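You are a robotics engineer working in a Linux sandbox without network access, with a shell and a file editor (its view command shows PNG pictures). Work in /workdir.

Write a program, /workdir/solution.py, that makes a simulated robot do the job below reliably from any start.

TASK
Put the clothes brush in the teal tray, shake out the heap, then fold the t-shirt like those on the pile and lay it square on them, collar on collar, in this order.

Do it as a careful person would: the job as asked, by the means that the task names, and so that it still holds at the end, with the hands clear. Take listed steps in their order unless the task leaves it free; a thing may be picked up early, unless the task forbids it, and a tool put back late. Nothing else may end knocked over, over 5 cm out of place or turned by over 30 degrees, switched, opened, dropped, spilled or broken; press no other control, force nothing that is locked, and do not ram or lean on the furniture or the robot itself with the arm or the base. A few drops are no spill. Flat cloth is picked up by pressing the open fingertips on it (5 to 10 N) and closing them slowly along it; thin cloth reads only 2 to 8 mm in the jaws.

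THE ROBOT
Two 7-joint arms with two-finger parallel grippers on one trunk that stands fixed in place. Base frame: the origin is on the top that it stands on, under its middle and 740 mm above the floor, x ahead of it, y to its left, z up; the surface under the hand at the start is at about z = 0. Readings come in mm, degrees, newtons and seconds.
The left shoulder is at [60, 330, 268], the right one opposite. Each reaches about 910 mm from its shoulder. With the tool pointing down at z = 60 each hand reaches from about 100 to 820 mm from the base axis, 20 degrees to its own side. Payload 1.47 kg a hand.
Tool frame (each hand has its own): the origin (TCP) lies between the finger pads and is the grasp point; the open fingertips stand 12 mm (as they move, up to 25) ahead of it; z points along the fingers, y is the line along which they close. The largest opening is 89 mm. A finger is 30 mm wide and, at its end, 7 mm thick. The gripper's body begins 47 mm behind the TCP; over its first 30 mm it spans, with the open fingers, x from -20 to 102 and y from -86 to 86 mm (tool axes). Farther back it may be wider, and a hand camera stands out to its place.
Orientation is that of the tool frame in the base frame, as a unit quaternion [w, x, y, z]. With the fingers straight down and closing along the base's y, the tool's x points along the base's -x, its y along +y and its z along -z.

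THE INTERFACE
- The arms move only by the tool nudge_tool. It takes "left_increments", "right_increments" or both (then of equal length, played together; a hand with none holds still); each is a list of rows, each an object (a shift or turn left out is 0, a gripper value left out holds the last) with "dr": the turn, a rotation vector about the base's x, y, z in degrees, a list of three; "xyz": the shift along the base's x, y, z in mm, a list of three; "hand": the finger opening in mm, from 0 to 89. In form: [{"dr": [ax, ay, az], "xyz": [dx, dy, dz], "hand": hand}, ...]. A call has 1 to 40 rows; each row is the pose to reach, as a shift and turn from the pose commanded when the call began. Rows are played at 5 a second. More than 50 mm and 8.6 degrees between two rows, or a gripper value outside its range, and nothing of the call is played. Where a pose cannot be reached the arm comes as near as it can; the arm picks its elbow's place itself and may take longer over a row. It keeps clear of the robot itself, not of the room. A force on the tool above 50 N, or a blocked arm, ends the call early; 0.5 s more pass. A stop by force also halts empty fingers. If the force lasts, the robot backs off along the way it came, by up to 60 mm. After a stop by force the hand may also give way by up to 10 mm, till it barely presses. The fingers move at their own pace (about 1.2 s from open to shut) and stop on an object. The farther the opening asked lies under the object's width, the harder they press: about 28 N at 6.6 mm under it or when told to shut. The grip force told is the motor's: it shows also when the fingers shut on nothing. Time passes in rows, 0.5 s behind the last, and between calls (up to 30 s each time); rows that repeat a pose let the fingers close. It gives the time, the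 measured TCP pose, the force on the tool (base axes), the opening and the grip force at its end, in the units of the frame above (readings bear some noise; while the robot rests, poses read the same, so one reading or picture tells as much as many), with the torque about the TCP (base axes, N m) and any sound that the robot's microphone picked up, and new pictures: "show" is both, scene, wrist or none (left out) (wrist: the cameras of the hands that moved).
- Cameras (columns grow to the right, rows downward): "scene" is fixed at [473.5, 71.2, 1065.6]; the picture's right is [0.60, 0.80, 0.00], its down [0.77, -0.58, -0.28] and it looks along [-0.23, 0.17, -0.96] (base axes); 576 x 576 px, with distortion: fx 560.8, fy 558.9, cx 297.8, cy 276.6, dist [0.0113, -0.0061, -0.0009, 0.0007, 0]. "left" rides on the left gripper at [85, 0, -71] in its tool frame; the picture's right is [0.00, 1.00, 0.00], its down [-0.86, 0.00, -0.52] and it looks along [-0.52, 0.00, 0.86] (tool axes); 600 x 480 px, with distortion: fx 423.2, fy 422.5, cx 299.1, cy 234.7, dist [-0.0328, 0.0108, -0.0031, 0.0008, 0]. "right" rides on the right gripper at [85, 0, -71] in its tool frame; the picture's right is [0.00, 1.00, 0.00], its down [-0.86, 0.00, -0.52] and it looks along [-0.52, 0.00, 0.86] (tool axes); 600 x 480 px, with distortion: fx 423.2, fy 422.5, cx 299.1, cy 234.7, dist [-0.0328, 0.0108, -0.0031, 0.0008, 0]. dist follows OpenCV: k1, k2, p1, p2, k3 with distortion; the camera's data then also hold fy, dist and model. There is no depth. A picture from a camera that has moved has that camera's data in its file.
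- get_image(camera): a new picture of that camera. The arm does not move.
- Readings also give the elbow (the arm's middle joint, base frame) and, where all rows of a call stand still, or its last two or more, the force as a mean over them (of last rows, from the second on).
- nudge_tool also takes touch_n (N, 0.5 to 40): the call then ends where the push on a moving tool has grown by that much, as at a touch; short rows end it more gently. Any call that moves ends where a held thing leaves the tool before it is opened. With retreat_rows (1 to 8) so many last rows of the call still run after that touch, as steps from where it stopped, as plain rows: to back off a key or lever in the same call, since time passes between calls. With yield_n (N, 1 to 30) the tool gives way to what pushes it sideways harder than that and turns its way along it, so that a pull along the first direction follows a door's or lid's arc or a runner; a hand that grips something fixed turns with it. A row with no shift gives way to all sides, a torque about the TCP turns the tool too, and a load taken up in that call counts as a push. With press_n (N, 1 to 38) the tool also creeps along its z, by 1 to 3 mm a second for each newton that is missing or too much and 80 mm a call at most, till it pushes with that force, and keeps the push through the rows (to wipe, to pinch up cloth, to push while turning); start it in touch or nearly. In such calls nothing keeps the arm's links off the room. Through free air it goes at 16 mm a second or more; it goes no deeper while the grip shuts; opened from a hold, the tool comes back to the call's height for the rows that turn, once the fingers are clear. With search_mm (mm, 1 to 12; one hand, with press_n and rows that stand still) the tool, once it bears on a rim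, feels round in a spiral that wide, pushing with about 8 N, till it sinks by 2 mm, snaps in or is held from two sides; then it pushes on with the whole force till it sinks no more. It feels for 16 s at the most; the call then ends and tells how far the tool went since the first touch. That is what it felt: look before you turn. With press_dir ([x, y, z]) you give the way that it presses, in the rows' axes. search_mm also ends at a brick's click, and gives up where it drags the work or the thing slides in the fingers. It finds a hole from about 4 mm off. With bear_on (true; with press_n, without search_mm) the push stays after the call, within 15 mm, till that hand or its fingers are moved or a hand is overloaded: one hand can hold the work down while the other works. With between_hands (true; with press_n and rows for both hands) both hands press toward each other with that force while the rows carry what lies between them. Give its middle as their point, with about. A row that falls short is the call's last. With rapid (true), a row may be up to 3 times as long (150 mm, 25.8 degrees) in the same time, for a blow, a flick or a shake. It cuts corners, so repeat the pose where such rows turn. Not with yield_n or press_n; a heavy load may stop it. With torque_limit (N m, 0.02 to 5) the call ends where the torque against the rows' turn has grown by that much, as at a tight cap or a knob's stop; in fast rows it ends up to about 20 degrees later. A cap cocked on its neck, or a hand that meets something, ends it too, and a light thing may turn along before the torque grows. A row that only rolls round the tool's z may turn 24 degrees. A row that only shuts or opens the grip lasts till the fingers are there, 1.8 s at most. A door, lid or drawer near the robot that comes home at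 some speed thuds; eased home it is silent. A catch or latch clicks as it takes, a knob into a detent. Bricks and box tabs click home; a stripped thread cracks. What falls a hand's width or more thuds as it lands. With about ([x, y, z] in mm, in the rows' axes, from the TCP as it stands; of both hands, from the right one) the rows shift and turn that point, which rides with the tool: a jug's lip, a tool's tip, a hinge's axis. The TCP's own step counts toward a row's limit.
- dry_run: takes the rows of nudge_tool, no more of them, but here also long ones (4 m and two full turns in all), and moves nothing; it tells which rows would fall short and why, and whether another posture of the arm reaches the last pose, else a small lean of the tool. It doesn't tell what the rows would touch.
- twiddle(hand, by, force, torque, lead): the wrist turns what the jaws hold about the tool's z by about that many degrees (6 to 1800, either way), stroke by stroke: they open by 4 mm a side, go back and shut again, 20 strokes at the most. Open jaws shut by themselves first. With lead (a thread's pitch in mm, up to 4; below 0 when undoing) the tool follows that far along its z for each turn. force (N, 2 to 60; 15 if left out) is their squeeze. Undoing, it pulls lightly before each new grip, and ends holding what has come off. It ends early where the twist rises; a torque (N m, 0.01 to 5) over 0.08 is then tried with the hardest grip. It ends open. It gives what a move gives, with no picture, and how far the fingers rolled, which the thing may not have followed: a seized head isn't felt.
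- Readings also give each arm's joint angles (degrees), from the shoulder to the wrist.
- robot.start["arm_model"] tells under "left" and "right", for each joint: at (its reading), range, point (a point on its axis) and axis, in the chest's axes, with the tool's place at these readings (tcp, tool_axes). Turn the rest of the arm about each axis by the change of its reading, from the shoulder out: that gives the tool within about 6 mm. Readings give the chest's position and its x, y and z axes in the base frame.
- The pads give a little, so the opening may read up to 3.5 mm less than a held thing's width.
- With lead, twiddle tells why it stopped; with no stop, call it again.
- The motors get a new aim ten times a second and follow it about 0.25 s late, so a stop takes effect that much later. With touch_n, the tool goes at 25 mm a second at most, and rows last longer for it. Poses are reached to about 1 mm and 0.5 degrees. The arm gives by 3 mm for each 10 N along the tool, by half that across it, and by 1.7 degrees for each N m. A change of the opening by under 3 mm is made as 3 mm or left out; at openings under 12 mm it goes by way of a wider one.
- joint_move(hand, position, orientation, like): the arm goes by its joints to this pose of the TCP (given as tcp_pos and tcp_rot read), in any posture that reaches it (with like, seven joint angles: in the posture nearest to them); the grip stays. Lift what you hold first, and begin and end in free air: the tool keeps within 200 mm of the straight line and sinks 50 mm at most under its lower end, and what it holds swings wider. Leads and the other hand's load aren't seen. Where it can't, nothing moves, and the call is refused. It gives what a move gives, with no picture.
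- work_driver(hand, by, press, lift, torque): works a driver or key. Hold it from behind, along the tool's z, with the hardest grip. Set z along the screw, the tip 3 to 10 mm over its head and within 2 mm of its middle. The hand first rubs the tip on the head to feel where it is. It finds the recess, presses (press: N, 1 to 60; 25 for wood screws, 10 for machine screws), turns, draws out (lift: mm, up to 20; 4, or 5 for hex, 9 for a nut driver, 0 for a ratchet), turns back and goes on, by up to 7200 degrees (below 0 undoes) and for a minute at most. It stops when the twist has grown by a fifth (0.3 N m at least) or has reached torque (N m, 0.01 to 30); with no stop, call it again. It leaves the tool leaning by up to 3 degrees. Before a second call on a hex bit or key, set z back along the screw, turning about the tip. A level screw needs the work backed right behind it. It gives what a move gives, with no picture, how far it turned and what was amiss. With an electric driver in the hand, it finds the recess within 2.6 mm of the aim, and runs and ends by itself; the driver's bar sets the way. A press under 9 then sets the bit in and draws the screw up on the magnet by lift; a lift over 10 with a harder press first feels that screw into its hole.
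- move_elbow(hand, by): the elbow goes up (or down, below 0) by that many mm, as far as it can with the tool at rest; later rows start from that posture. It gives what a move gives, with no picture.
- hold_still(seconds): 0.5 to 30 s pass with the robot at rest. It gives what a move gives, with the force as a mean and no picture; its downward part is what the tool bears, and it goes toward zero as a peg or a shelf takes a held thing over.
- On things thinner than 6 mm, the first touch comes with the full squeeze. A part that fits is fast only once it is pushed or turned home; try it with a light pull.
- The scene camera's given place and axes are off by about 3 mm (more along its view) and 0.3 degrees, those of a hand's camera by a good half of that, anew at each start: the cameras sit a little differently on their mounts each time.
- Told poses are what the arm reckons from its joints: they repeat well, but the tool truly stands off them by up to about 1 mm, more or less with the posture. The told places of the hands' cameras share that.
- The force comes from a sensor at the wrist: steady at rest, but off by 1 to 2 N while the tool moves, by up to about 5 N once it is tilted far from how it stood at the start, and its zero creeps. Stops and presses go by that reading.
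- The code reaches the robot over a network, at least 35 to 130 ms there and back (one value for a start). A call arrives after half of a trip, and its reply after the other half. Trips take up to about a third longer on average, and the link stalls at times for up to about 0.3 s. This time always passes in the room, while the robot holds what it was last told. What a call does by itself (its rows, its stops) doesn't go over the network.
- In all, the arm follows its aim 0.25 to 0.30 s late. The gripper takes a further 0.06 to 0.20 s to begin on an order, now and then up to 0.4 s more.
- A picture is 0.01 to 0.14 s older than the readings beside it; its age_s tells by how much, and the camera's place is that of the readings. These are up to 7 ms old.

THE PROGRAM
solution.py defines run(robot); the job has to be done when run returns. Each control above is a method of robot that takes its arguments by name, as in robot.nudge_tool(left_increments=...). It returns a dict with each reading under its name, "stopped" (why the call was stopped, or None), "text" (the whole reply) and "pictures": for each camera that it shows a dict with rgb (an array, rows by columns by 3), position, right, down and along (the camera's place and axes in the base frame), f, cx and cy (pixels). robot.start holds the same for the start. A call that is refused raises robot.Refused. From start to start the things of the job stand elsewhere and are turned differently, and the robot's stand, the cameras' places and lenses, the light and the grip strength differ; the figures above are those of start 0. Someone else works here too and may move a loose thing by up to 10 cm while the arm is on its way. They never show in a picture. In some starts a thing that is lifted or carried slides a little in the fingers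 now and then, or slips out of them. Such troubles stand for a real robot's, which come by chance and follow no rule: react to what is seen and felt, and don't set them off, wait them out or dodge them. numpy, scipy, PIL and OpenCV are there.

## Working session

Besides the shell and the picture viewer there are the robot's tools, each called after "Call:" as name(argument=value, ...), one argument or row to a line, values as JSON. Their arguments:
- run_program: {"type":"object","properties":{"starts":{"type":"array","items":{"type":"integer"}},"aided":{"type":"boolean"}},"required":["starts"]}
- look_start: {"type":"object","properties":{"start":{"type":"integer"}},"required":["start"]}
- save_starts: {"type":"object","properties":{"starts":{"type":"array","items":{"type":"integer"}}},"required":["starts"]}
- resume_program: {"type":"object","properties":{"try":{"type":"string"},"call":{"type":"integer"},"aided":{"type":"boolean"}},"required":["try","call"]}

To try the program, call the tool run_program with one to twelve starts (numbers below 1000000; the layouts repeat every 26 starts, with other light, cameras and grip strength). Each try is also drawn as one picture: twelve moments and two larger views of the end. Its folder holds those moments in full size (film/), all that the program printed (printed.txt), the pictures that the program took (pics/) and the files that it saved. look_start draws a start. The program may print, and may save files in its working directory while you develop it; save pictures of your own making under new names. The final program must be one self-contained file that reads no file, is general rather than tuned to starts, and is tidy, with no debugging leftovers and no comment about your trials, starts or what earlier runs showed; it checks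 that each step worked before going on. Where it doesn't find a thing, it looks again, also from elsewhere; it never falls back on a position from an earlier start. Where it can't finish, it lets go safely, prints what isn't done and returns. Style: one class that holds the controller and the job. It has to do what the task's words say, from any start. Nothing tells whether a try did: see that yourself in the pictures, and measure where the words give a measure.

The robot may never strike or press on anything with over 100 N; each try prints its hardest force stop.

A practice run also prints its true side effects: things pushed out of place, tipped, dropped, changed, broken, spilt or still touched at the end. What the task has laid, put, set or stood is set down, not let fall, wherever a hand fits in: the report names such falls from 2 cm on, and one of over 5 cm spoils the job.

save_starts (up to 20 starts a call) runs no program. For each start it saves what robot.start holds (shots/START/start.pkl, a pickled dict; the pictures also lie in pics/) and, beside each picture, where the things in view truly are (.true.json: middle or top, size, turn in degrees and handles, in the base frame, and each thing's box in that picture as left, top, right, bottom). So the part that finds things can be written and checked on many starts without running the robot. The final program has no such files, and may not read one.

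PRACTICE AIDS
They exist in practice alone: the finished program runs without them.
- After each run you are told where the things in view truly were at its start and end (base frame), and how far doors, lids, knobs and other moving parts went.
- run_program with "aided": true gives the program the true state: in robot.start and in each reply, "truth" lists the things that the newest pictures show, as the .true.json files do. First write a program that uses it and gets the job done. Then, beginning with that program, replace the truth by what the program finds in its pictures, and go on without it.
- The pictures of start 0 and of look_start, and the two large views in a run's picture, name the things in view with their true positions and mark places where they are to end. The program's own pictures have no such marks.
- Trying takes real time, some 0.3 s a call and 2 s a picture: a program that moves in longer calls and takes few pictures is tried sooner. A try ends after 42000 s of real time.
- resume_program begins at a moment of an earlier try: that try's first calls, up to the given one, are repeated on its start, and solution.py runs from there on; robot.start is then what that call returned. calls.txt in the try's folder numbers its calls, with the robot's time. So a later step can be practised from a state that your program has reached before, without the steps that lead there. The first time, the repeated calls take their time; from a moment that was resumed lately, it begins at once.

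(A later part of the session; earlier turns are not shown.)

```bash
cd /workdir && cat src/b_see.py && cat src/d_dev.py src/e_var.py
```

```text
# ---------------------------------------------------------------- seeing

def project(picture, points):
    """Columns and rows at which the picture shows these points."""
    rays = points - np.asarray(picture["position"], float)
    depth = np.maximum(rays @ np.asarray(picture["along"]), 1e-3)
    x = np.clip(rays @ np.asarray(picture["right"]) / depth, -2, 2)
    y = np.clip(rays @ np.asarray(picture["down"]) / depth, -2, 2)
    k1, k2, p1, p2, k3 = picture.get("dist", [0] * 5)
    r2 = x * x + y * y
    gain = 1 + r2 * (k1 + r2 * (k2 + r2 * k3))
    u = picture["f"] * (x * gain + 2 * p1 * x * y + p2 * (r2 + 2 * x * x)) + picture["cx"]
    v = picture.get("fy", picture["f"]) * (y * gain + p1 * (r2 + 2 * y * y) + 2 * p2 * x * y)
    return np.where(r2 < 2, u, -1), v + picture["cy"]


def top_view(pictures, height):
    """Log colours of the plane at this height, relative to the table; NaN where it is unseen."""
    points = np.dstack([GRID, np.full(GRID.shape[:2], height)])
    view = np.full(points.shape, np.nan, np.float32)
    nearest = np.full(GRID.shape[:2], np.inf)
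    for picture in pictures:
        rows, columns = picture["rgb"].shape[:2]
        u, v = project(picture, points)
        seen = (u > 1) & (u < columns - 2) & (v > 1) & (v < rows - 2)
        seen &= (v < 0.6 * rows) | (abs(u - columns / 2) < columns / 6)   # above or between fingers
        colours = np.log(4 + cv2.remap(np.asarray(picture["rgb"], np.float32), u.astype(np.float32),
                                       v.astype(np.float32), cv2.INTER_LINEAR))
        red, yellow = hues(colours)
        table = seen & (GRID[..., 0] < 590) & (abs(red + 0.05) < 0.14) & (abs(yellow - 0.08) < 0.18)
        colours -= np.median(colours[table], 0) if table.sum() > 200 else (4.55, 4.6, 4.53)
        distance = np.linalg.norm(GRID - picture["position"][:2], axis=-1)
        better = seen & (distance < nearest)
        view[better], nearest[better] = colours[better], distance[better]
    return view


def hues(view):
    """How much redder than green, and how much greener than blue, each pixel is."""
    smooth = cv2.GaussianBlur(view, (3, 3), 0)
    return smooth[..., 0] - smooth[..., 1], smooth[..., 1] - smooth[..., 2]


def morph(mask, operation, size):
    kernel = cv2.getStructuringElement(cv2.MORPH_ELLIPSE, (int(size / CELL) | 1,) * 2)
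    return cv2.morphologyEx(mask.astype(np.uint8), operation, kernel) > 0


def blobs(mask):
    """The mask's connected parts with their holes filled, the largest first."""
    contours = cv2.findContours(mask.astype(np.uint8), cv2.RETR_EXTERNAL, cv2.CHAIN_APPROX_NONE)[0]
    return [cv2.drawContours(np.zeros(mask.shape, np.uint8), [c], 0, 1, -1) > 0
            for c in sorted(contours, key=cv2.contourArea, reverse=True)[:6]]


def print_mask(view):
    red, yellow = hues(view)
    purple = (red > 0.1) & (yellow < 0.05) & (view[..., 1] < -0.3) & (GRID[..., 0] < 595)
    return morph(purple, cv2.MORPH_OPEN, 6)


def cloth_mask(view):
    red, yellow = hues(view)
    orange = morph((red > 0.3) & (red + yellow > 0.68), cv2.MORPH_OPEN, 6)
    printed = morph(print_mask(view), cv2.MORPH_DILATE, 10) & morph(orange, cv2.MORPH_CLOSE, 90)
    return morph(orange | printed, cv2.MORPH_CLOSE, 6)


def brush_mask(view):
    red, yellow = hues(view)
    wood = (red > 0.08) & (red < 0.38) & (yellow > 0.16) & (yellow < 0.55)
    return morph(wood & (GRID[..., 0] < 606), cv2.MORPH_OPEN, 14)


def tray_mask(view):
    red, yellow = hues(view)
    return morph((red < -0.35) & (yellow < 0.04), cv2.MORPH_OPEN, 6)


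def sample(image, points):
    """The image's values at these places of the plane."""
    cells = (np.asarray(points) - CORNER) / CELL
    return map_coordinates(image.astype(np.float32), [cells[..., 1], cells[..., 0]], order=1)


def rectangle(mask):
    """The smallest rectangle round a mask: middle, long axis, length and width."""
    box = cv2.boxPoints(cv2.minAreaRect(GRID[mask].astype(np.float32))).astype(float)
    short, long = sorted((box[1] - box[0], box[2] - box[1]), key=np.linalg.norm)
    return {"middle": box.mean(0), "axis": unit(long), "length": np.linalg.norm(long) + CELL,
            "width": np.linalg.norm(short) + CELL}


def find_rectangle(mask, lengths, widths):
    """The largest well filled part of the mask with a length and a width in these ranges."""
    for blob in blobs(mask):
        box = rectangle(blob)
        if (lengths[0] < box["length"] < lengths[1] and widths[0] < box["width"] < widths[1]
                and blob.sum() * CELL ** 2 > 0.7 * box["length"] * box["width"]):
            return box
    return None


def see_brush(pictures, base=0):
    return find_rectangle(brush_mask(top_view(pictures, base + 28)), (92, 135), (24, 54))


def see_tray(pictures):
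    return find_rectangle(tray_mask(top_view(pictures, 18)), (148, 180), (64, 92))


def lies_in(brush, tray):
    if not brush:
        return False
    along, across = abs(in_frame((tray["middle"], tray["axis"]), brush["middle"]))
    return along < 28 and across < 22 and abs(brush["axis"] @ tray["axis"]) > 0.94


def print_middle(view, mask):
    """The middle of the picture printed on this cloth; NaN if none shows."""
    parts = blobs(print_mask(view) & mask)
    return GRID[parts[0]].mean(0) if parts and parts[0].sum() > 300 else np.full(2, np.nan)


def see_pile(pictures):
    """The pile's rectangle, with its axis pointing from the collar to the fold, and its print's place."""
    mask = morph(cloth_mask(top_view(pictures, PILE_TOP - 8)) & (GRID[..., 1] > 230), cv2.MORPH_OPEN, 30)
    pile = find_rectangle(mask, (205, 290), (185, 260))
    if pile:
        if abs(pile["axis"][1]) > abs(pile["axis"][0]):
            pile.update(axis=left_of(pile["axis"]), length=pile["width"], width=pile["length"])
        pile["axis"] = pile["axis"] * np.sign(pile["axis"][0])
        pile.update(frame=(pile["middle"], pile["axis"]), print=print_middle(top_view(pictures, PILE_TOP), mask))
    return pile


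def outline(mask):
    """The mask's edge, anticlockwise, as points 3 mm apart."""
    contours = cv2.findContours(mask.astype(np.uint8), cv2.RETR_EXTERNAL, cv2.CHAIN_APPROX_NONE)[0]
    contour = max(contours, key=len)
    points = CORNER + CELL * contour[::1 if cv2.contourArea(contour, True) > 0 else -1, 0]
    points = np.mean([np.roll(points, k, 0) for k in (-1, 0, 1)], 0)
    points = np.vstack([points, points[:1]])
    way = np.r_[0, np.cumsum(np.linalg.norm(np.diff(points, axis=0), axis=1))]
    return np.stack([np.interp(np.arange(0, way[-1], 3), way, points[:, k]) for k in (0, 1)], 1)


def corners(edge, reach=10):
    """Indices of the outline's outward corners, and by how much it turns at each point."""
    before, after = edge - np.roll(edge, reach, 0), np.roll(edge, -reach, 0) - edge
    turn = np.degrees(np.arctan2(before[:, 0] * after[:, 1] - before[:, 1] * after[:, 0],
                                 (before * after).sum(1)))
    peak = np.max([np.roll(turn, k) for k in range(-reach, reach + 1)], 0)
    return np.flatnonzero((turn > 35) & (turn >= peak)), turn


def grip_point(mask, point, radius=32):
    """A place on the table just inside the cloth at this point of its edge."""
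    cloth = GRID[mask & (GRID[..., 0] < 598)]
    nearest = cloth[np.linalg.norm(cloth - point, axis=1).argmin()]
    return cloth[np.linalg.norm(cloth - nearest, axis=1) < radius].mean(0)


def in_frame(frame, points):
    """Points as (up the shirt from its hem, to the left of its middle line)."""
    origin, up = frame
    return (np.asarray(points) - origin) @ np.array([up, left_of(up)]).T


def from_frame(frame, along, across):
    origin, up = frame
    return origin + np.multiply.outer(along, up) + np.multiply.outer(across, left_of(up))


def profile(cloth, axis, stations, half=6):
    """The cloth's lowest and highest other coordinate at these stations of one axis."""
    slices = [cloth[abs(cloth[:, axis] - station) < half, 1 - axis] for station in stations]
    return np.array([(s.min(), s.max()) if len(s) else (np.nan, np.nan) for s in slices])


def outermost(mask, frame, side, low, high):
    """The point of the cloth that lies farthest to one side, between two heights of the shirt."""
    cloth = in_frame(frame, GRID[mask])
    return from_frame(frame, *cloth[(side * cloth[:, 1] + 1000 * (cloth[:, 0] > low) * (cloth[:, 0] < high)).argmax()])


def table_edge(view):
    """How far ahead the table ends."""
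    bare = np.nan_to_num(view[..., 2], nan=-9) > -0.4
    ends = GRID[0, -1 - bare[:, ::-1].argmax(1), 0]
    return np.median(ends[bare.any(1) & (ends > 560) & (ends < 650)])


def creases(view, mask):
    """The strength of dark lines, seams and folds, on the cloth."""
    shade = cv2.GaussianBlur(np.nan_to_num(view[..., :2].mean(-1)), (0, 0), 0.8)
    valleys = cv2.morphologyEx(shade, cv2.MORPH_BLACKHAT, np.ones((7, 7), np.uint8))
    return valleys * morph(mask & ~morph(print_mask(view), cv2.MORPH_DILATE, 12), cv2.MORPH_ERODE, 12)


def match_shirt(view, mask):
    """The frame in which a flat shirt best explains the cloth's outline, seams and print."""
    step = 3
    clues = [mask, ~mask, morph(mask, cv2.MORPH_GRADIENT, 6) & (GRID[..., 0] < table_edge(view)),
             print_mask(view) & mask, np.clip(creases(view, mask) - 0.05, 0, 0.1)]
    clues = [cv2.blur(clue.astype(np.float32), (step, step))[:400:step, ::step] for clue in clues]

    def drawn(frame, lines, blur=0.0):
        image = np.zeros((121, 121), np.float32)
        lines = [np.round(16 * (from_frame(frame, *line.T) / (step * CELL) + 60)).astype(np.int32) for line in lines]
        if blur:
            return cv2.GaussianBlur(cv2.polylines(image, lines, False, 1, shift=4), (0, 0), blur)
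        return cv2.fillPoly(image, lines, 1, shift=4)

    def fit(angle):
        frame = (-270 * direction(angle), direction(angle))
        whole, body = drawn(frame, [SHIRT]), drawn(frame, [np.clip(SHIRT, (0, -172), (500, 172))])
        weights = [whole, -0.1 * whole - 0.2 * body, 18 * drawn(frame, [SHIRT], 1.2),
                   25 * drawn(frame, [PRINT]), 120 * drawn(frame, SEAMS, 1.0)]
        score = sum(cv2.filter2D(clue, -1, weight, borderType=cv2.BORDER_CONSTANT)
                    for clue, weight in zip(clues, weights))
        row, column = np.unravel_index(score.argmax(), score.shape)
        return score.max(), angle, (GRID[row * step, column * step] + frame[0], frame[1])

    rough = sorted(map(fit, range(0, 360, 6)), key=lambda found: -found[0])[:3]
    fine = (fit(found[1] + turn) for found in rough for turn in (-3, -1.5, 0, 1.5, 3))
    return refine(mask, max(fine, key=lambda found: found[0])[2])


def dotted(line):
    """Points about 8 mm apart along a line."""
    return np.vstack([np.linspace(a, b, int(np.linalg.norm(b - a) / 8) + 2) for a, b in zip(line, line[1:])])


def refine(mask, frame, line=SHIRT, capture=9):
    """The frame, shifted and turned to fit a line of the flat shirt to the outline near it."""
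    edge, model = outline(mask), dotted(line)
    for limit in np.maximum(capture - 2 * np.arange(30), 9):
        gaps = np.linalg.norm(from_frame(frame, *model.T)[:, None] - edge, axis=-1)
        near = (gaps.min(1) < limit) & (edge[gaps.argmin(1), 0] < 600)
        if near.sum() < 50:
            break
        ours, seen = model[near], edge[gaps.argmin(1)[near]]
        spread = (ours - ours.mean(0)).T @ (seen - seen.mean(0))
        up = unit([spread[0, 0] + spread[1, 1], spread[0, 1] - spread[1, 0]])
        frame = (from_frame((seen.mean(0), up), *-ours.mean(0)), up)
    return frame


def misfit(mask, frame, lines, sides=(1, -1)):
    """How far the cloth's outline lies, nearly everywhere, from these lines of the flat shirt's."""
    edge = outline(mask)
    dots = [from_frame(frame, *(dotted(line) * (1, side)).T) for line in lines for side in sides]
    dots = [np.minimum(points, (max(edge[:, 0].max(), 600), np.inf)) for points in dots]   # cloth may hang over
    return max(np.percentile(np.linalg.norm(points[:, None] - edge, axis=-1).min(1), 90) for points in dots)


def clear_edges(mask, frame):
    """The shirt's edges that two hands could hold: how doubtful each is, its name and its ends."""
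    def ends(where, *points):
        return [from_frame(where, *point + 12 * unit(point - (240, 0))) for point in points]

    skewed = refine(mask, frame, LOWER_BODY, 45)
    edges = [(2 * misfit(mask, where, [HEM_LINE]) + extra, "hem", ends(where, HEM_CORNER, HEM_CORNER * MIRROR))
             for where, extra in ((frame, -16), (skewed, -4))]
    edges.append((8 + misfit(mask, frame, [SHOULDER_LINE]), "shoulders",
                  ends(frame, SHOULDER_END, SHOULDER_END * MIRROR)))
    for side in (1, -1):
        for doubt, line, end in ((35, CUFF_LINE, CUFF), (45, SHOULDER_LINE, SHOULDER_END)):
            edges.append((doubt + misfit(mask, frame, [SIDE_LINE, line], [side]), "side",
                          ends(frame, HEM_CORNER * (1, side), end * (1, side))))
    return edges


def shows_front(view, mask, frame):
    along, across = np.moveaxis(in_frame(frame, GRID), -1, 0)
    return (print_mask(view) & mask & (abs(along - 320) < 75) & (abs(across) < 50)).sum() > 40


def roughness(view, mask, frame):
    """How creased the spread shirt's body and hem are; a smooth one stays under 1."""
    along, across = np.moveaxis(in_frame(frame, GRID), -1, 0)
    lines = creases(view, mask)
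    body = (abs(across) < 135) & (along > 30) & (along < 430)
    hem = (abs(across) < 172) & (along > 0) & (along < 80)
    return max((lines[body] > 0.15).mean() / 0.012, (lines[hem] > 0.2).mean() / 0.03)


# ================================================================ development only
import os, time, traceback, pickle
class Spy:
    def __init__(s, robot, dev): s.r=robot; s.dev=dev; s.start=robot.start; s.Refused=robot.Refused; s.n=0
    def shot(s):
        p=s.get_image(camera='left')['pictures']['left']; cv2.imwrite('f%03d_l.jpg'%s.n,np.asarray(p['rgb'])[...,::-1])
    def __getattr__(s, name):
        def call(**kw):
            if s.dev.film and kw.get('show')=='none': kw['show']='wrist'
            r=getattr(s.r,name)(**kw); s.n+=1
            if s.dev.film and name=='nudge_tool':
                for c,p in r['pictures'].items(): cv2.imwrite('f%03d_%s.jpg'%(s.n,c[0]),np.asarray(p['rgb'])[...,::-1])
            with open('text.txt','a') as f: print('#',s.n,name,'\n',r['text'],file=f)
            return r
        return call
class Dev(ShirtFolder):
    LIMIT=190; film=False
    def fold_sides(s,*a): s.film=True; return super().fold_sides(*a)
    def release(s,*a,**k):
        f=s.film; s.film=True
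        if not f: s.robot.shot()
        super().release(*a,**k); s.film=f
    def lies_open(s,view,mask,frame,p):
        late=s.reading['t']>s.LIMIT
        s.note('open?',int(shows_front(view,mask,frame)),[round(misfit(mask,frame,[l])) for l in (HEM_LINE,SIDE_LINE,SHOULDER_LINE)],round(roughness(view,mask,frame),1))
        ok=super().lies_open(view,mask,frame,2.5 if s.reading['t']>s.LIMIT-28 else p)
        if late and not ok: raise TimeoutError
        return ok
    def shake_out(s,mask):
        if s.reading['t']>s.LIMIT-70: raise TimeoutError
        super().shake_out(mask)
    def __init__(s, robot):
        s.f=open('log.txt','w'); s.t0=time.time(); s.k=0
        super().__init__(Spy(robot,s))
    def note(s, what, *a):
        r=s.reading
        if a and isinstance(a[0],np.ndarray) and a[0].ndim==3:
            view,mask,pts=a[:3]; a=a[3:]; s.k+=1
            pickle.dump(dict(what=what,call=s.robot.n,t=r['t'],view=view.astype(np.float16),mask=mask,pts=pts,rest=a),open('v%02d.pkl'%s.k,'wb')); a=('v%02d'%s.k,*a)
        def fmt(x):
            if isinstance(x,(tuple,list)): return '('+' '.join(map(fmt,x))+')'
            if isinstance(x,np.ndarray): return str(np.round(x,2 if abs(x).max()<2 else 0).tolist()).replace('.0,',',').replace('.0]',']').replace(' ','')
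            return '%.1f'%x if isinstance(x,float) else str(x)
        print('#%d %.0f/%.0f'%(s.robot.n,r['t'],time.time()-s.t0),what,*map(fmt,a),'|',*['%s %s o%.1f Fz%.1f'%(h[0],fmt(s.pose(h)[:3]),r[h+'_opening'],s.force(h)[2]) for h in HANDS],file=s.f,flush=True)
        if what in ('lifted','above','down') :
            for c in ('scene','left'): cv2.imwrite('n_%s_%s.png'%(what,c),np.asarray(s.robot.get_image(camera=c)['pictures'][c]['rgb'])[...,::-1])
def run(robot):
    j=Dev(robot); n=int(os.getcwd().split('start')[-1])
    try: variant(j,n); j.run()
    except TimeoutError: print('timeout',file=j.f,flush=True)
    except Exception: traceback.print_exc(file=j.f); j.f.flush(); print('exception')
VARIANTS={8:(195,'roll',0,0),12:(150,'roll',0,15),14:(150,'const',0,0),16:(195,'roll',0,15),10:(150,'roll',1,0),15:(150,'roll',0,0),
          18:(195,'roll',0,0),20:(150,'const',0,0),17:(150,'roll',0,0),25:(150,'roll',1,0),24:(195,'roll',0,15),19:(195,'roll',0,0)}
def variant(j,n):
    j.HEM_AT,j.SCOOP,j.BY_FOLD,j.LAY_LEAN=VARIANTS.get(n,(150,'roll',0,0))
    j.STROKE=(40,54)[list(VARIANTS).index(n)%2 if n in VARIANTS else 0]
    j.note('variant',j.HEM_AT,j.SCOOP,j.BY_FOLD,j.STROKE,j.LAY_LEAN)
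    if os.environ.get('MOCKFLAT'):
        def flat():
            view,mask=j.look(); return mask,match_shirt(view,mask)
        j.spread_out=flat
```

Call:
run_program(
  starts=[0],
  aided=true,
)

```text
start 0: the program ran to its end; ended at 16 s after 37 calls; force stops 0; side effects: none; picture: runs/011_start0/film.png
truly, at the start (base frame, mm): clothes brush middle [487.0, 251.0, 15.0], turned 73.0 degrees; teal tray top [361.0, 646.0, 4.0], turned 85.0 degrees; orange t-shirt middle [438.0, 11.0, 37.0], its own corners (two of the hem, then the upper outer ends) [[521.0, 2.0, 2.0], [430.0, -15.0, 2.0], [420.0, 113.0, 1.0], [495.0, -63.0, 1.0]], the middle of its top edge [342.0, 75.0, 2.0], 17% lying open; folded orange t-shirt middle [374.0, 460.0, 40.0], turned 91.0 degrees; folded orange t-shirt middle [377.0, 456.0, 19.0], turned 88.0 degrees; shirt board middle [377.0, 458.0, 5.0], turned 90.0 degrees; teal tray middle [361.0, 646.0, 10.0], turned 85.0 degrees; yellow duster middle [118.0, 658.0, 22.0], its own corners [[-4.0, 639.0, 21.0], [58.0, 664.0, 0.0], [226.0, 642.0, 2.0], [251.0, 664.0, 25.0]], 20% lying open
truly, at the end (base frame, mm): clothes brush middle [487.0, 251.0, 15.0], turned 73.0 degrees; teal tray top [361.0, 646.0, 4.0], turned 85.0 degrees; orange t-shirt middle [438.0, 11.0, 37.0], its own corners (two of the hem, then the upper outer ends) [[521.0, 2.0, 2.0], [430.0, -15.0, 2.0], [420.0, 113.0, 1.0], [495.0, -63.0, 1.0]], the middle of its top edge [342.0, 75.0, 2.0], 17% lying open
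```

```bash
cd /workdir && cut -c1-330 runs/011*/log.txt | head -70
```

```text
look 4.2 ('left', [-26.2, -22.6, 25.0, 87.3, 10.0, 112.9, 91.0], [370.0, 260.0, 490.0, -90.0, 0.0, 0.0]) ('right', [1.0, -20.5, 3.0, 88.4, 1.0, 112.0, 94.3], [370.0, -300.0, 490.0, -270.0, 0.0, -0.0])
swing 5.7 ('left', [8.9, -19.3, 2.4, 87.5, 1.1, 111.8, 101.7], [370.0, 260.0, 490.0, -90.0, 0.0, -0.0]) ('right', [1.0, -20.5, 3.0, 88.4, 1.0, 112.0, 94.3], [370.0, -300.0, 490.0, -270.0, 0.0, -0.0])
turned 9.2 ('left', [47.3, -14.6, -25.4, 114.7, -6.1, 78.9, -136.3], [450.0, 200.0, 300.0, -340.0, -0.0, -0.0]) ('right', [19.7, 8.1, -5.8, 94.9, -2.2, 65.2, -145.6], [620.0, -200.0, 300.0, -20.0, 12.0, -0.0])
look 13.2 ('left', [9.0, -19.5, 2.6, 87.6, 0.7, 111.7, 101.5], [370.0, 260.0, 490.0, -90.0, 0.0, 0.0]) ('right', [10.8, -20.6, -3.6, 88.5, -1.0, 112.0, 96.9], [369.0, -299.0, 490.0, -270.0, -0.0, 0.0])
009_start10/v04.pkl shoulders
    {'left': [300.0, 256.0, -222], 'right': [517.0, 58.0, -42]} 16 0.9s every row is in reach
009_start10/v05.pkl shoulders
    {'left': [537.0, -239.0, -210], 'right': [245.0, -242.0, -180]} 13 0.6s every row is in reach
    {'left': [245.0, -242.0, -180], 'right': [540.0, -240.0, -180]} 13 0.5s every row is in reach
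009_start12/v04.pkl shoulders
    {'left': [384.0, 132.0, -110], 'right': [293.0, -122.0, -110]} 14 0.5s every row is in reach
009_start15/v04.pkl shoulders
    {'left': [413.0, 122.0, -205], 'right': [161.0, 240.0, -205]} 15 0.7s every row is in reach
009_start16/v04.pkl shoulders
    {'left': [561.0, -35.0, -133], 'right': [364.0, -248.0, -133]} 13 0.5s every row is in reach
009_start17/v04.pkl shoulders
    {'left': [213.0, 275.0, -212], 'right': [463.0, 118.0, -32]} 16 0.7s every row is in reach
009_start18/v04.pkl shoulders
    {'left': [558.0, 7.0, -128], 'right': [387.0, -214.0, -128]} 13 0.6s every row is in reach
009_start20/v04.pkl shoulders
    {'left': [491.0, -6.0, -312], 'right': [285.0, -231.0, -132]} 16 0.5s every row is in reach
009_start20/v05.pkl side
    {'left': [164.0, -211.0, -175], 'right': [505.0, -179.0, -175]} 13 0.5s every row is in reach
009_start20/v06.pkl hem
    {'left': [510.0, -209.0, -359], 'right': [203.0, -217.0, -170]} 17 0.6s every row is in reach
    {'left': [202.0, -217.0, -179], 'right': [510.0, -209.0, -179]} 13 0.7s every row is in reach
009_start24/v04.pkl shoulders
    {'left': [553.0, -3.0, -131], 'right': [362.0, -224.0, -131]} 13 0.6s every row is in reach
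009_start25/v04.pkl shoulders
    {'left': [555.0, 8.0, -130], 'right': [369.0, -218.0, -130]} 13 0.5s every row is in reach
009_start8/v07.pkl hem
    {'left': [457.0, -1.0, -309], 'right': [265.0, -242.0, -129]} 16 0.5s every row is in reach
009_start8/v08.pkl hem
    {'left': [544.0, 197.0, -179], 'right': [224.0, 189.0, -179]} 13 0.7s every row is in reach
    {'left': [224.0, 189.0, -179], 'right': [544.0, 197.0, -179]} 13 0.6s every row is in reach
008_start0/v04.pkl shoulders
    {'left': [262.0, 236.0, -220], 'right': [460.0, 68.0, -220]} 13 0.5s every row is in reach
008_start0/v05.pkl shoulders
    {'left': [321.0, 167.0, -193], 'right': [583.0, 109.0, -193]} 12 0.7s every row is in reach
    {'left': [583.0, 109.0, -193], 'right': [321.0, 167.0, -193]} 13 0.6s every row is in reach
008_start0/v06.pkl hem
    {'left': [588.0, 95.0, -274], 'right': [566.0, -213.0, -94]} 15 0.5s every row is in reach
008_start0/v07.pkl shoulders
    {'left': [467.0, 232.0, -259], 'right': [521.0, -60.0, -79]} 15 0.5s every row is in reach
008_start1/v04.pkl hem
    {'left': [505.0, -98.0, -333], 'right': [233.0, -237.0, -153]} 17 0.5s every row is in reach
008_start1/v05.pkl hem
    {'left': [230.0, 208.0, -181], 'right': [543.0, 202.0, -181]} 13 0.5s every row is in reach
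    {'left': [543.0, 202.0, -181], 'right': [230.0, 208.0, -181]} 13 0.7s every row is in reach
008_start6/v04.pkl shoulders
    {'left': [368.0, 216.0, -227], 'right': [565.0, 6.0, -227]} 13 0.5s every row is in reach
008_start6/v05.pkl hem
    {'left': [205.0, -205.0, -197], 'right': [495.0, -293.0, -197]} 13 0.5s every row is in reach
008_start9/v04.pkl shoulders
    {'left': [554.0, 4.0, -311], 'right': [362.0, -219.0, -131]} 16 0.6s every row is in reach
008_start9/v05.pkl shoulders
    {'left': [585.0, -101.0, -155], 'right': [345.0, -212.0, -155]} 12 0.4s every row is in reach
008_start9/v06.pkl hem
    {'left': [589.0, 98.0, -275], 'right': [565.0, -205.0, -95]} 15 0.6s every row is in reach
008_start13/v04.pkl shoulders
    {'left': [380.0, 231.0, -233], 'right': [551.0, -0.0, -233]} 13 0.5s every row is in reach
008_start13/v05.pkl shoulders
    {'left': [323.0, 191.0, -192], 'right': [583.0, 135.0, -192]} 13 0.6s every row is in reach
    {'left': [583.0, 135.0, -192], 'right': [323.0, 191.0, -192]} 13 0.5s every row is in reach
```

```bash
cd /workdir && grep -c "in reach" runs/011*/log.txt; grep -B1 -v "in reach\|pkl\|^look\|^swing\|^turned" runs/011*/log.txt | cut -c1-400; cat runs/009_start15/log.txt | cut -c1-200 | head -40
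```

```text
33
#0 0/0 variant 150 roll 0 54 0 | l [384,441,320] o88.9 Fz0.0 r [390,34,326] o88.9 Fz0.0
#15 30/107 state v01 hem 271.0 ([412,-83] [0.87,0.5]) | l [370,260,490] o88.9 Fz0.0 r [370,-300,490] o88.9 Fz0.0
#16 34/267 pressed | l [369,260,490] o88.9 Fz0.0 r [449,61,9] o45.5 Fz12.5
#17 37/602 pinched | l [369,260,490] o88.9 Fz0.0 r [426,72,111] o9.6 Fz-0.5
#18 44/1103 tail v02 | l [370,211,395] o88.9 Fz0.0 r [391,-319,191] o8.8 Fz-0.3
#19 48/1424 pressed | l [356,-115,4] o44.5 Fz7.0 r [391,-319,191] o8.8 Fz-0.7
#20 52/1759 pinched | l [333,-118,110] o6.0 Fz-0.3 r [391,-319,191] o8.8 Fz-0.6
#21 60/2243 tail v03 | l [391,280,190] o4.7 Fz-0.4 r [371,-250,395] o88.9 Fz-0.2
#22 63/2444 pressed | l [391,280,190] o4.7 Fz-0.4 r [355,-22,2] o44.5 Fz4.1
#23 66/2573 pinched | l [391,280,190] o4.7 Fz-0.5 r [375,-26,109] o4.4 Fz-0.7
#24 69/2714 stretch 316 0.2 | l [400,138,489] o4.7 Fz-0.4 r [401,-177,489] o4.4 Fz-0.5
#25 70/2754 stretch 346 0.3 | l [400,153,490] o4.7 Fz-0.6 r [401,-192,490] o4.4 Fz-0.7
#26 71/2805 stretch 376 0.6 | l [400,168,490] o4.7 Fz-0.3 r [401,-208,490] o4.4 Fz-0.6
#27 71/2845 stretch 394 0.5 | l [400,177,490] o4.7 Fz-0.5 r [401,-217,490] o4.4 Fz-0.5
#28 72/2888 stretch 412 0.6 | l [400,186,490] o4.7 Fz-0.2 r [401,-226,490] o4.4 Fz-0.2
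#29 73/2932 stretch 430 1.0 | l [400,195,489] o4.7 Fz-0.4 r [401,-235,490] o4.4 Fz-0.7
#30 74/2977 stretch 448 1.4 | l [400,204,490] o4.7 Fz-0.5 r [401,-243,489] o4.4 Fz-0.7
#31 75/3040 stretch 466 2.2 | l [400,213,490] o4.7 Fz-0.2 r [401,-252,490] o4.4 Fz-0.5
#35 88/3739 state v04 shoulders 27.0 ([122,-222] [0.36,0.93]) | l [370,260,490] o88.9 Fz0.0 r [371,-300,490] o88.9 Fz0.0
#35 88/3739 open? 0 (250 246 19) 2.0 | l [370,260,490] o88.9 Fz0.0 r [371,-300,490] o88.9 Fz0.0
#37 94/3766 trouble a move ended early: out of reach | l [413,122,114] o39.5 Fz0.3 r [181,188,148] o40.0 Fz0.1
#39 99/3788 trouble a move ended early: out of reach | l [370,399,380] o88.9 Fz0.2 r [349,-333,355] o88.9 Fz-0.1
Traceback (most recent call last):
  File "solution.py", line 772, in spread_out
    last = self.regrasp(view, mask, frame, name, ends)
  File "solution.py", line 745, in regrasp
    self.lay_sideways(self.lift_edge(mask, ways[0], angle), angle, 175 if name == "hem" else 215)
                      ~~~~~~~~~~~~~~^^^^^^^^^^^^^^^^^^^^^^
  File "solution.py", line 718, in lift_edge
    self.pinch(held, lines, yaws, *raising, each(hold=1))
    ~~~~~~~~~~^^^^^^^^^^^^^^^^^^^^^^^^^^^^^^^^^^^^^^^^^^^
  File "solution.py", line 589, in pinch
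    self.move(each(held, 100, at=middles, z=thickness + 110, yaw=yaws, opening=opening),
    ~~~~~~~~~^^^^^^^^^^^^^^^^^^^^^^^^^^^^^^^^^^^^^^^^^^^^^^^^^^^^^^^^^^^^^^^^^^^^^^^^^^^
  File "solution.py", line 475, in move
    raise RuntimeError(f"a move ended early: {ended}")
RuntimeError: a move ended early: out of reach
```

```bash
cd /workdir && cat fake.py tm.py | head -220
```

```text
"""kinematic stand-in for the robot: checks rows, reach and arm gaps (development only)"""
import numpy as np, pickle, json
from scipy.spatial.transform import Rotation as Rot
from kin import Arm, gap
class Fake:
    class Refused(Exception): pass
    def __init__(s,n=0,verbose=True):
        s.start=pickle.load(open(f'/workdir/shots/{n}/start.pkl','rb')); s.start['truth']=sum([json.load(open(f'/workdir/shots/{n}/pics/000_{c}.true.json'))['things'] for c in ('scene','left','right')],[])
        s.arm={h:Arm(s.start['arm_model'][h]) for h in ('left','right')}; s.t=0; s.o={h:89. for h in s.arm}; s.n=0; s.verbose=verbose
        s.cmd={h:(np.array(s.start[h+'_tcp_pos']),np.diag([-1.,1,-1])) for h in s.arm}; s.now=dict(s.cmd)
        for h in s.arm: s.arm[h].ik(*s.cmd[h])
    def picture(s,c): return s.start['pictures']['scene']
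    def step(s,dt): pass
    def reply(s,cams=()):
        r=dict(s.start); r['t']=s.t; r['pictures']={c:s.picture(c) for c in cams}; r['text']=getattr(s,'text','')
        for h in s.arm:
            p,R=s.now[h]; x,y,z,w=Rot.from_matrix(R).as_quat(); r[h+'_tcp_pos']=p.tolist(); r[h+'_tcp_rot']=[w,x,y,z]; r[h+'_opening']=max(s.o[h],3.5); r[h+'_joint angles']=np.degrees(s.arm[h].q).tolist()
        return r
    def get_image(s,camera): s.t+=.1; s.n+=1; return s.reply([camera])
    def hold_still(s,seconds): s.t+=seconds; s.n+=1; return s.reply()
    def nudge_tool(s,left_increments=None,right_increments=None,show=None,rapid=False,**kw):
        rows={h:r for h,r in (('left',left_increments),('right',right_increments)) if r}; s.n+=1; json.dumps(rows)
        n=len(next(iter(rows.values()))); assert 1<=n<=40 and all(len(r)==n for r in rows.values()); c0=dict(s.cmd); k=3 if rapid else 1; g=1e9
        for i in range(n):
            dt=.2; short=False
            for h,r in rows.items():
                p=c0[h][0]+r[i].get('xyz',[0,0,0]); R=Rot.from_rotvec(r[i].get('dr',[0,0,0]),degrees=True).as_matrix()@c0[h][1]
                d=np.linalg.norm(p-s.cmd[h][0]); a=np.degrees(Rot.from_matrix(R@s.cmd[h][1].T).magnitude())
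                assert d<=50*k and a<=8.6*k,(s.n,i,h,d,a)
                s.cmd[h]=(p,R); x,M,e,ea=s.arm[h].ik(p,R); s.now[h]=(x,M)
                if 'hand' in r[i]:
                    assert 0<=r[i]['hand']<=89
                    if d<.01 and a<.01: dt=max(dt,1.8 if r[i]['hand']==0 else .4+abs(r[i]['hand']-s.o[h])/74)
                    s.o[h]=r[i]['hand']
                if e>3 or ea>2: print('  call',s.n,'row',i,h,'SHORT',p.round(),round(e),round(ea),np.degrees(s.arm[h].q).round()); short=True; s.cmd[h]=(x,M)
            g=min(g,gap(s.arm['left'],s.arm['right'])); s.t+=dt; s.step(dt)
            if short: break
        s.text='hand out of reach, approached as far as the arm can: row %d'%(i+1) if short else ''
        if g<15 and s.verbose: print('  call',s.n,'arm gap',round(g))
        s.t+=.6; s.step(.6)
        return s.reply({None:[],'none':[],'both':['scene',*rows],'scene':['scene'],'wrist':list(rows)}[show])
import sys,os,runpy,glob,pickle; sys.path.insert(0,'/workdir')
from mock import Mock
import numpy as np
n=int(sys.argv[1]); d=f'/workdir/tmp/mock_start{n}'; os.makedirs(d,exist_ok=True); os.chdir(d); os.system('rm -f v*.pkl text.txt')
f=Mock(n,int(sys.argv[2]),flat=(1 if len(sys.argv)>3 else None))
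runpy.run_path('/workdir/solution.py')['run'](f); print('robot time',f.t)
```

```bash
cd /workdir && grep -A14 "^# 37 " runs/009_start15/text.txt | cut -c1-400; grep -A14 "^# 39 " runs/009_start15/text.txt | cut -c1-400; cat mock.py
```

```text
# 37 nudge_tool 
 t: 94.3
left_tcp_pos: [412.8, 122.3, 138.0]
left_tcp_rot: [-0.002, 0.976, -0.216, -0.002]
left_force: [0.0, 0.0, 0.1]
left_torque: [0.01, -0.02, 0.01]
left_opening: 39.5
left_gripper_force: 0.0
left_joint angles: [115.4, -28.6, -81.2, 135.2, -35.2, 55.4, 32.4]
left_elbow: [164.0, 428.1, 529.0]
right_tcp_pos: [180.8, 188.1, 172.8]
right_tcp_rot: [-0.001, 0.407, 0.914, -0.001]
right_force: [-0.1, -0.1, -0.1]
right_torque: [0.01, 0.01, -0.01]
right_opening: 40.0
# 39 nudge_tool 
 t: 98.9
left_tcp_pos: [370.1, 399.2, 404.3]
left_tcp_rot: [-0.001, 0.706, 0.708, 0.002]
left_force: [0.0, -0.4, 0.0]
left_torque: [0.07, 0.0, -0.01]
left_opening: 88.9
left_gripper_force: 0.0
left_joint angles: [50.9, -42.4, -37.1, 113.2, -24.9, 101.7, 106.4]
left_elbow: [-20.9, 479.0, 513.0]
right_tcp_pos: [348.8, -333.7, 379.0]
right_tcp_rot: [0.002, -0.705, 0.71, 0.004]
right_force: [-0.2, -0.1, -0.3]
right_torque: [0.02, -0.01, -0.01]
right_opening: 88.9
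"""kinematic robot + crude single-sheet cloth + drawn pictures (development only)"""
import numpy as np, cv2, json, pickle
from scipy.spatial import Delaunay
from scipy.spatial.transform import Rotation as Rot
from fake import Fake
from tools import project
HALF=[(0,-18),(35,-12),(60,0),(165,-50),(280,-124),(225,-222),(172,-205),(172,-465)]
POLY=np.array(HALF+[(-x,y) for x,y in HALF[::-1][:-1]],np.float32)
def inside(P,m=0): return np.array([cv2.pointPolygonTest(POLY,(float(a),float(b)),True)>m for a,b in P])
b=[]
for p,q in zip(POLY,np.roll(POLY,-1,0)):
    n=max(1,round(np.linalg.norm(q-p)/22)); b+=[p+(q-p)*i/n for i in range(n)]
g=np.array([(x+(11 if j%2 else 0),y) for j,y in enumerate(np.arange(-465+19,0,19.)) for x in np.arange(-286,290,22.)])
UV=np.vstack([b,g[inside(g,10)]]); D=Delaunay(UV); TRI=D.simplices[inside(UV[D.simplices].mean(1),1)]
ED=np.unique(np.sort(np.vstack([TRI[:,[0,1]],TRI[:,[1,2]],TRI[:,[0,2]]]),1),axis=0); L0=np.linalg.norm(UV[ED[:,0]]-UV[ED[:,1]],axis=1)
groups=[];left=list(range(len(ED)))
while left:
    used=set();grp=[];rest=[]
    for e in left:
        if ED[e,0] in used or ED[e,1] in used: rest.append(e)
        else: grp.append(e); used|=set(ED[e])
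    groups.append((ED[grp,0],ED[grp,1],L0[grp])); left=rest
dd=np.linalg.norm(UV[:,None]-UV[None],axis=2); BI,BJ=np.where(np.triu((dd>34)&(dd<48))); BL=dd[BI,BJ]
from scipy.sparse.csgraph import shortest_path
vis=np.where(dd<70,dd,0); GEO=shortest_path(vis)
F=np.stack(np.meshgrid(np.arange(-280,280,1.3),np.arange(-465,0,1.3)),-1).reshape(-1,2); F=F[inside(F)]; si=D.find_simplex(F); F=F[si>=0]; si=si[si>=0]
BC=np.einsum('nij,nj->ni',D.transform[si,:2],F-D.transform[si,2]); BC=np.c_[BC,1-BC.sum(1)]; FV=D.simplices[si]
COL=np.tile([150.,85,48],(len(F),1)); COL[abs(F[:,1]+449)<2]*=0.85
PR=(np.hypot(F[:,0],F[:,1]+215)<35)|((abs(F[:,0])<6)&(F[:,1]>-200)&(F[:,1]<-120)); COL[abs(np.hypot(F[:,0],F[:,1]-5)-65)<3]*=0.7
e1=UV[FV[:,1]]-UV[FV[:,0]]; e2=UV[FV[:,2]]-UV[FV[:,0]]; SG=np.sign(e1[:,0]*e2[:,1]-e1[:,1]*e2[:,0])
def box(c,yaw,w,l,z):
    R=Rot.from_euler('z',yaw,degrees=True).as_matrix(); return np.array([[a*w/2,b*l/2,0] for a,b in ((1,1),(1,-1),(-1,-1),(-1,1))])@R.T+[c[0],c[1],z]
class Mock(Fake):
    def __init__(s,n,seed=0,flat=None):
        super().__init__(n); s.T={t['name']:dict(t) for t in s.start['truth'] if 'centre' in t}; del s.start['truth']; rng=s.rng=np.random.default_rng(seed)
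        s.T.setdefault('teal tray',dict(centre=[420,640,10],yaw=80)); s.T.setdefault('clothes brush',dict(centre=[480,260,10],yaw=80)); s.T.setdefault('folded orange t-shirt',dict(centre=[400,450,10],yaw=92))
        P=np.c_[UV+[0,232],np.zeros(len(UV))]
        if flat is None:
            P=Rot.random(random_state=seed).apply(P); P[:,2]-=P[:,2].min()-5; P[:,:2]*=0.45; P+=[430,10,0]
        else: P=np.c_[P[:,1]+362,P[:,0],P[:,2]]; s.T['clothes brush']=dict(s.T['teal tray'])
        s.P=P; s.V=np.zeros_like(P); s.air=np.zeros(len(P)); s.held={}; s.og={h:89. for h in s.arm}; s.brush=False; s.clock=0; s.sleep=0; s.film=[]
        for i in range(12): s.step(.2)
    def tip(s,h): p,R=s.now[h]; return p+24.5*R[:,2]
    def floor(s,P):
        t=s.T['folded orange t-shirt']; on=(abs(P[:,0]-t['centre'][0])<135)&(abs(P[:,1]-t['centre'][1])<115)&(P[:,2]>30)
        return np.where(on,50,np.where((P[:,0]<602)&(P[:,2]>-15),0,-700))
    def step(s,dt):
        s.clock+=dt
        for h in s.arm:
            t=s.tip(h); was=s.og[h]; s.og[h]+=np.clip(s.o[h]-s.og[h],-74*dt,74*dt); b=s.T['clothes brush']
            if h=='left' and s.og[h]<34 and np.linalg.norm(t[:2]-b['centre'][:2])<15 and t[2]<30: s.brush=True
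            if h=='left' and s.og[h]>36: s.brush=False
            if h=='left' and s.brush: b['centre']=[t[0],t[1],t[2]]; y=s.now[h][1][:,1]; b['yaw']=np.degrees(np.arctan2(y[1],y[0]))
            if s.og[h]<1 and was>=1:
                i=np.flatnonzero((np.linalg.norm(s.P[:,:2]-t[:2],axis=1)<19)&(abs(s.P[:,2]-t[2])<25))
                if len(i): s.held[h]=[i,t.copy(),(s.P[i]-t)*[1,1,0]]
            if s.og[h]>10: s.held.pop(h,None)
        if not s.held and s.sleep>6: return
        s.sleep=0 if s.held else s.sleep+1; n=int(dt/.008); P=s.P; w=np.ones(len(P))
        for h,(i,_,_) in s.held.items(): w[i]=0
        for k in range(n):
            O=P.copy(); s.V[:,2]-=9810*.008; P+=s.V*.008*.95; fl=s.floor(O)
            for h,(i,t0,off) in s.held.items():
                P[i]=t0+(s.tip(h)-t0)*(k+1)/n+off; off*=0.97
                d=P-P[i[0]]; r=np.linalg.norm(d,axis=1); lim=GEO[i].max(0)*1.03+12; far=(r>lim)&(w>0); P[far]-=d[far]*(1-lim[far]/r[far])[:,None]
            d=P[BJ]-P[BI]; l=np.linalg.norm(d,axis=1)+1e-6; c=d*(0.006*np.minimum(l-BL,0)/l)[:,None]
            for a in range(3): P[:,a]+=w*(np.bincount(BI,c[:,a],len(P))-np.bincount(BJ,c[:,a],len(P)))
            for it in range(2):
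                for a,b,l0 in groups:
                    d=P[b]-P[a]; l=np.sqrt((d*d).sum(1))+1e-6; c=d*((l-l0)/l/np.maximum(w[a]+w[b],1e-6))[:,None]; P[a]+=c*w[a,None]; P[b]-=c*w[b,None]
                pen=np.maximum(fl-P[:,2],0)*w; P[:,2]+=pen; m=P[:,:2]-O[:,:2]; P[:,:2]-=m*np.minimum(1,0.9*pen/(np.linalg.norm(m,axis=1)+1e-9))[:,None]
                out=(P[:,2]<-15)&(P[:,0]<603); P[out,0]=603
            s.V=(P-O)/.008; up=P[:,2]>np.maximum(fl,0)+9; s.air[up]=s.clock+k*.008
        for h in s.held: s.held[h][1]=s.tip(h)
    def picture(s,c):
        pic=dict(s.start['pictures'][c])
        if c!='scene':
            p,R=s.now[c]; pic.update(position=(p+R@[85,0,-71]).tolist(),right=R[:,1].tolist(),down=(R@[-.8566,0,-.516]).tolist(),along=(R@[-.516,0,.8566]).tolist())
        H,W=pic['rgb'].shape[:2]; u,v=np.meshgrid(np.arange(W),np.arange(H)); ray=np.array(pic['along'])+((u-pic['cx'])/pic['f'])[...,None]*pic['right']+((v-pic['cy'])/pic['fy'])[...,None]*pic['down']; pic['dist']=[0]*5
        o=np.array(pic['position'])
        def hit(z): return o[:2]+ray[...,:2]*((z-o[2])/np.minimum(ray[...,2:],-1e-3))
        G=hit(0); im=np.where((G[...,0]<602)[...,None],[96.,100,95],[70.,52,44]); im[(abs(G[...,0]-390)<180)&(abs(G[...,1]-35)<200)]=(35,60,45)
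        for n,w,l,z,col in (('teal tray',75,160,18,(25,70,76)),('folded orange t-shirt',215,244,45,(140,85,48)),('clothes brush',34,110,28,(125,105,75))):
            t=s.T[n]; d=hit(z+(s.tip('left')[2]-13 if n[0]=='c' and s.brush else 0))-t['centre'][:2]; a=np.radians(t['yaw']); im[(abs(d@[np.cos(a),np.sin(a)])<w/2)&(abs(d@[-np.sin(a),np.cos(a)])<l/2)]=col
        X=(s.P[FV]*BC[...,None]).sum(1); N=np.cross(s.P[FV[:,1]]-s.P[FV[:,0]],s.P[FV[:,2]]-s.P[FV[:,0]])*SG[:,None]; front=((o-X)*N).sum(1)>0
        col=np.where((PR&front)[:,None],[58.,42,50],COL)*(0.75+0.25*abs(N[:,2:])/(np.linalg.norm(N,axis=1)[:,None]+1e-9))*np.where(front,1,.93)[:,None]
        order=np.argsort(np.maximum(X[:,2]-9,0)+(s.air[FV]*BC).sum(1)*1e-2); order=order[(X[order,2]>-15)|(X[order,0]>604)]; X[:,2]+=3; uv=project(pic,X[order]); ok=(uv[:,0]>1)&(uv[:,0]<W-2)&(uv[:,1]>1)&(uv[:,1]<H-2); uv=uv[ok].astype(int); col=col[order][ok]
        off=np.array([(0,0),(0,1),(1,0),(1,1)]); U=(uv[:,None]+off).reshape(-1,2); im[U[:,1],U[:,0]]=np.repeat(col,4,0)
        pic['rgb']=im.astype(np.uint8); return pic
    def reply(s,cams=()):
        r=super().reply(cams); pull=0
        if len(s.held)==2:
            d=s.tip('left')-s.tip('right'); pull=max(0,np.linalg.norm(d)-GEO[np.ix_(s.held['left'][0],s.held['right'][0])].min()+5)*0.1*d/np.linalg.norm(d)
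        for h in s.arm:
            t=s.tip(h); n=(np.linalg.norm(s.P[:,:2]-t[:2],axis=1)<30).sum(); th=min(12,1+n*.45)
            r[h+'_force']=(np.array([0,0,3.3*max(0,th-t[2]-1)*(t[2]<15 and t[1]<230)])+pull*(-1 if h=='left' else 1)).tolist(); r[h+'_opening']=4. if h in s.held else 34. if h=='left' and s.brush else s.og[h]
        return r
```

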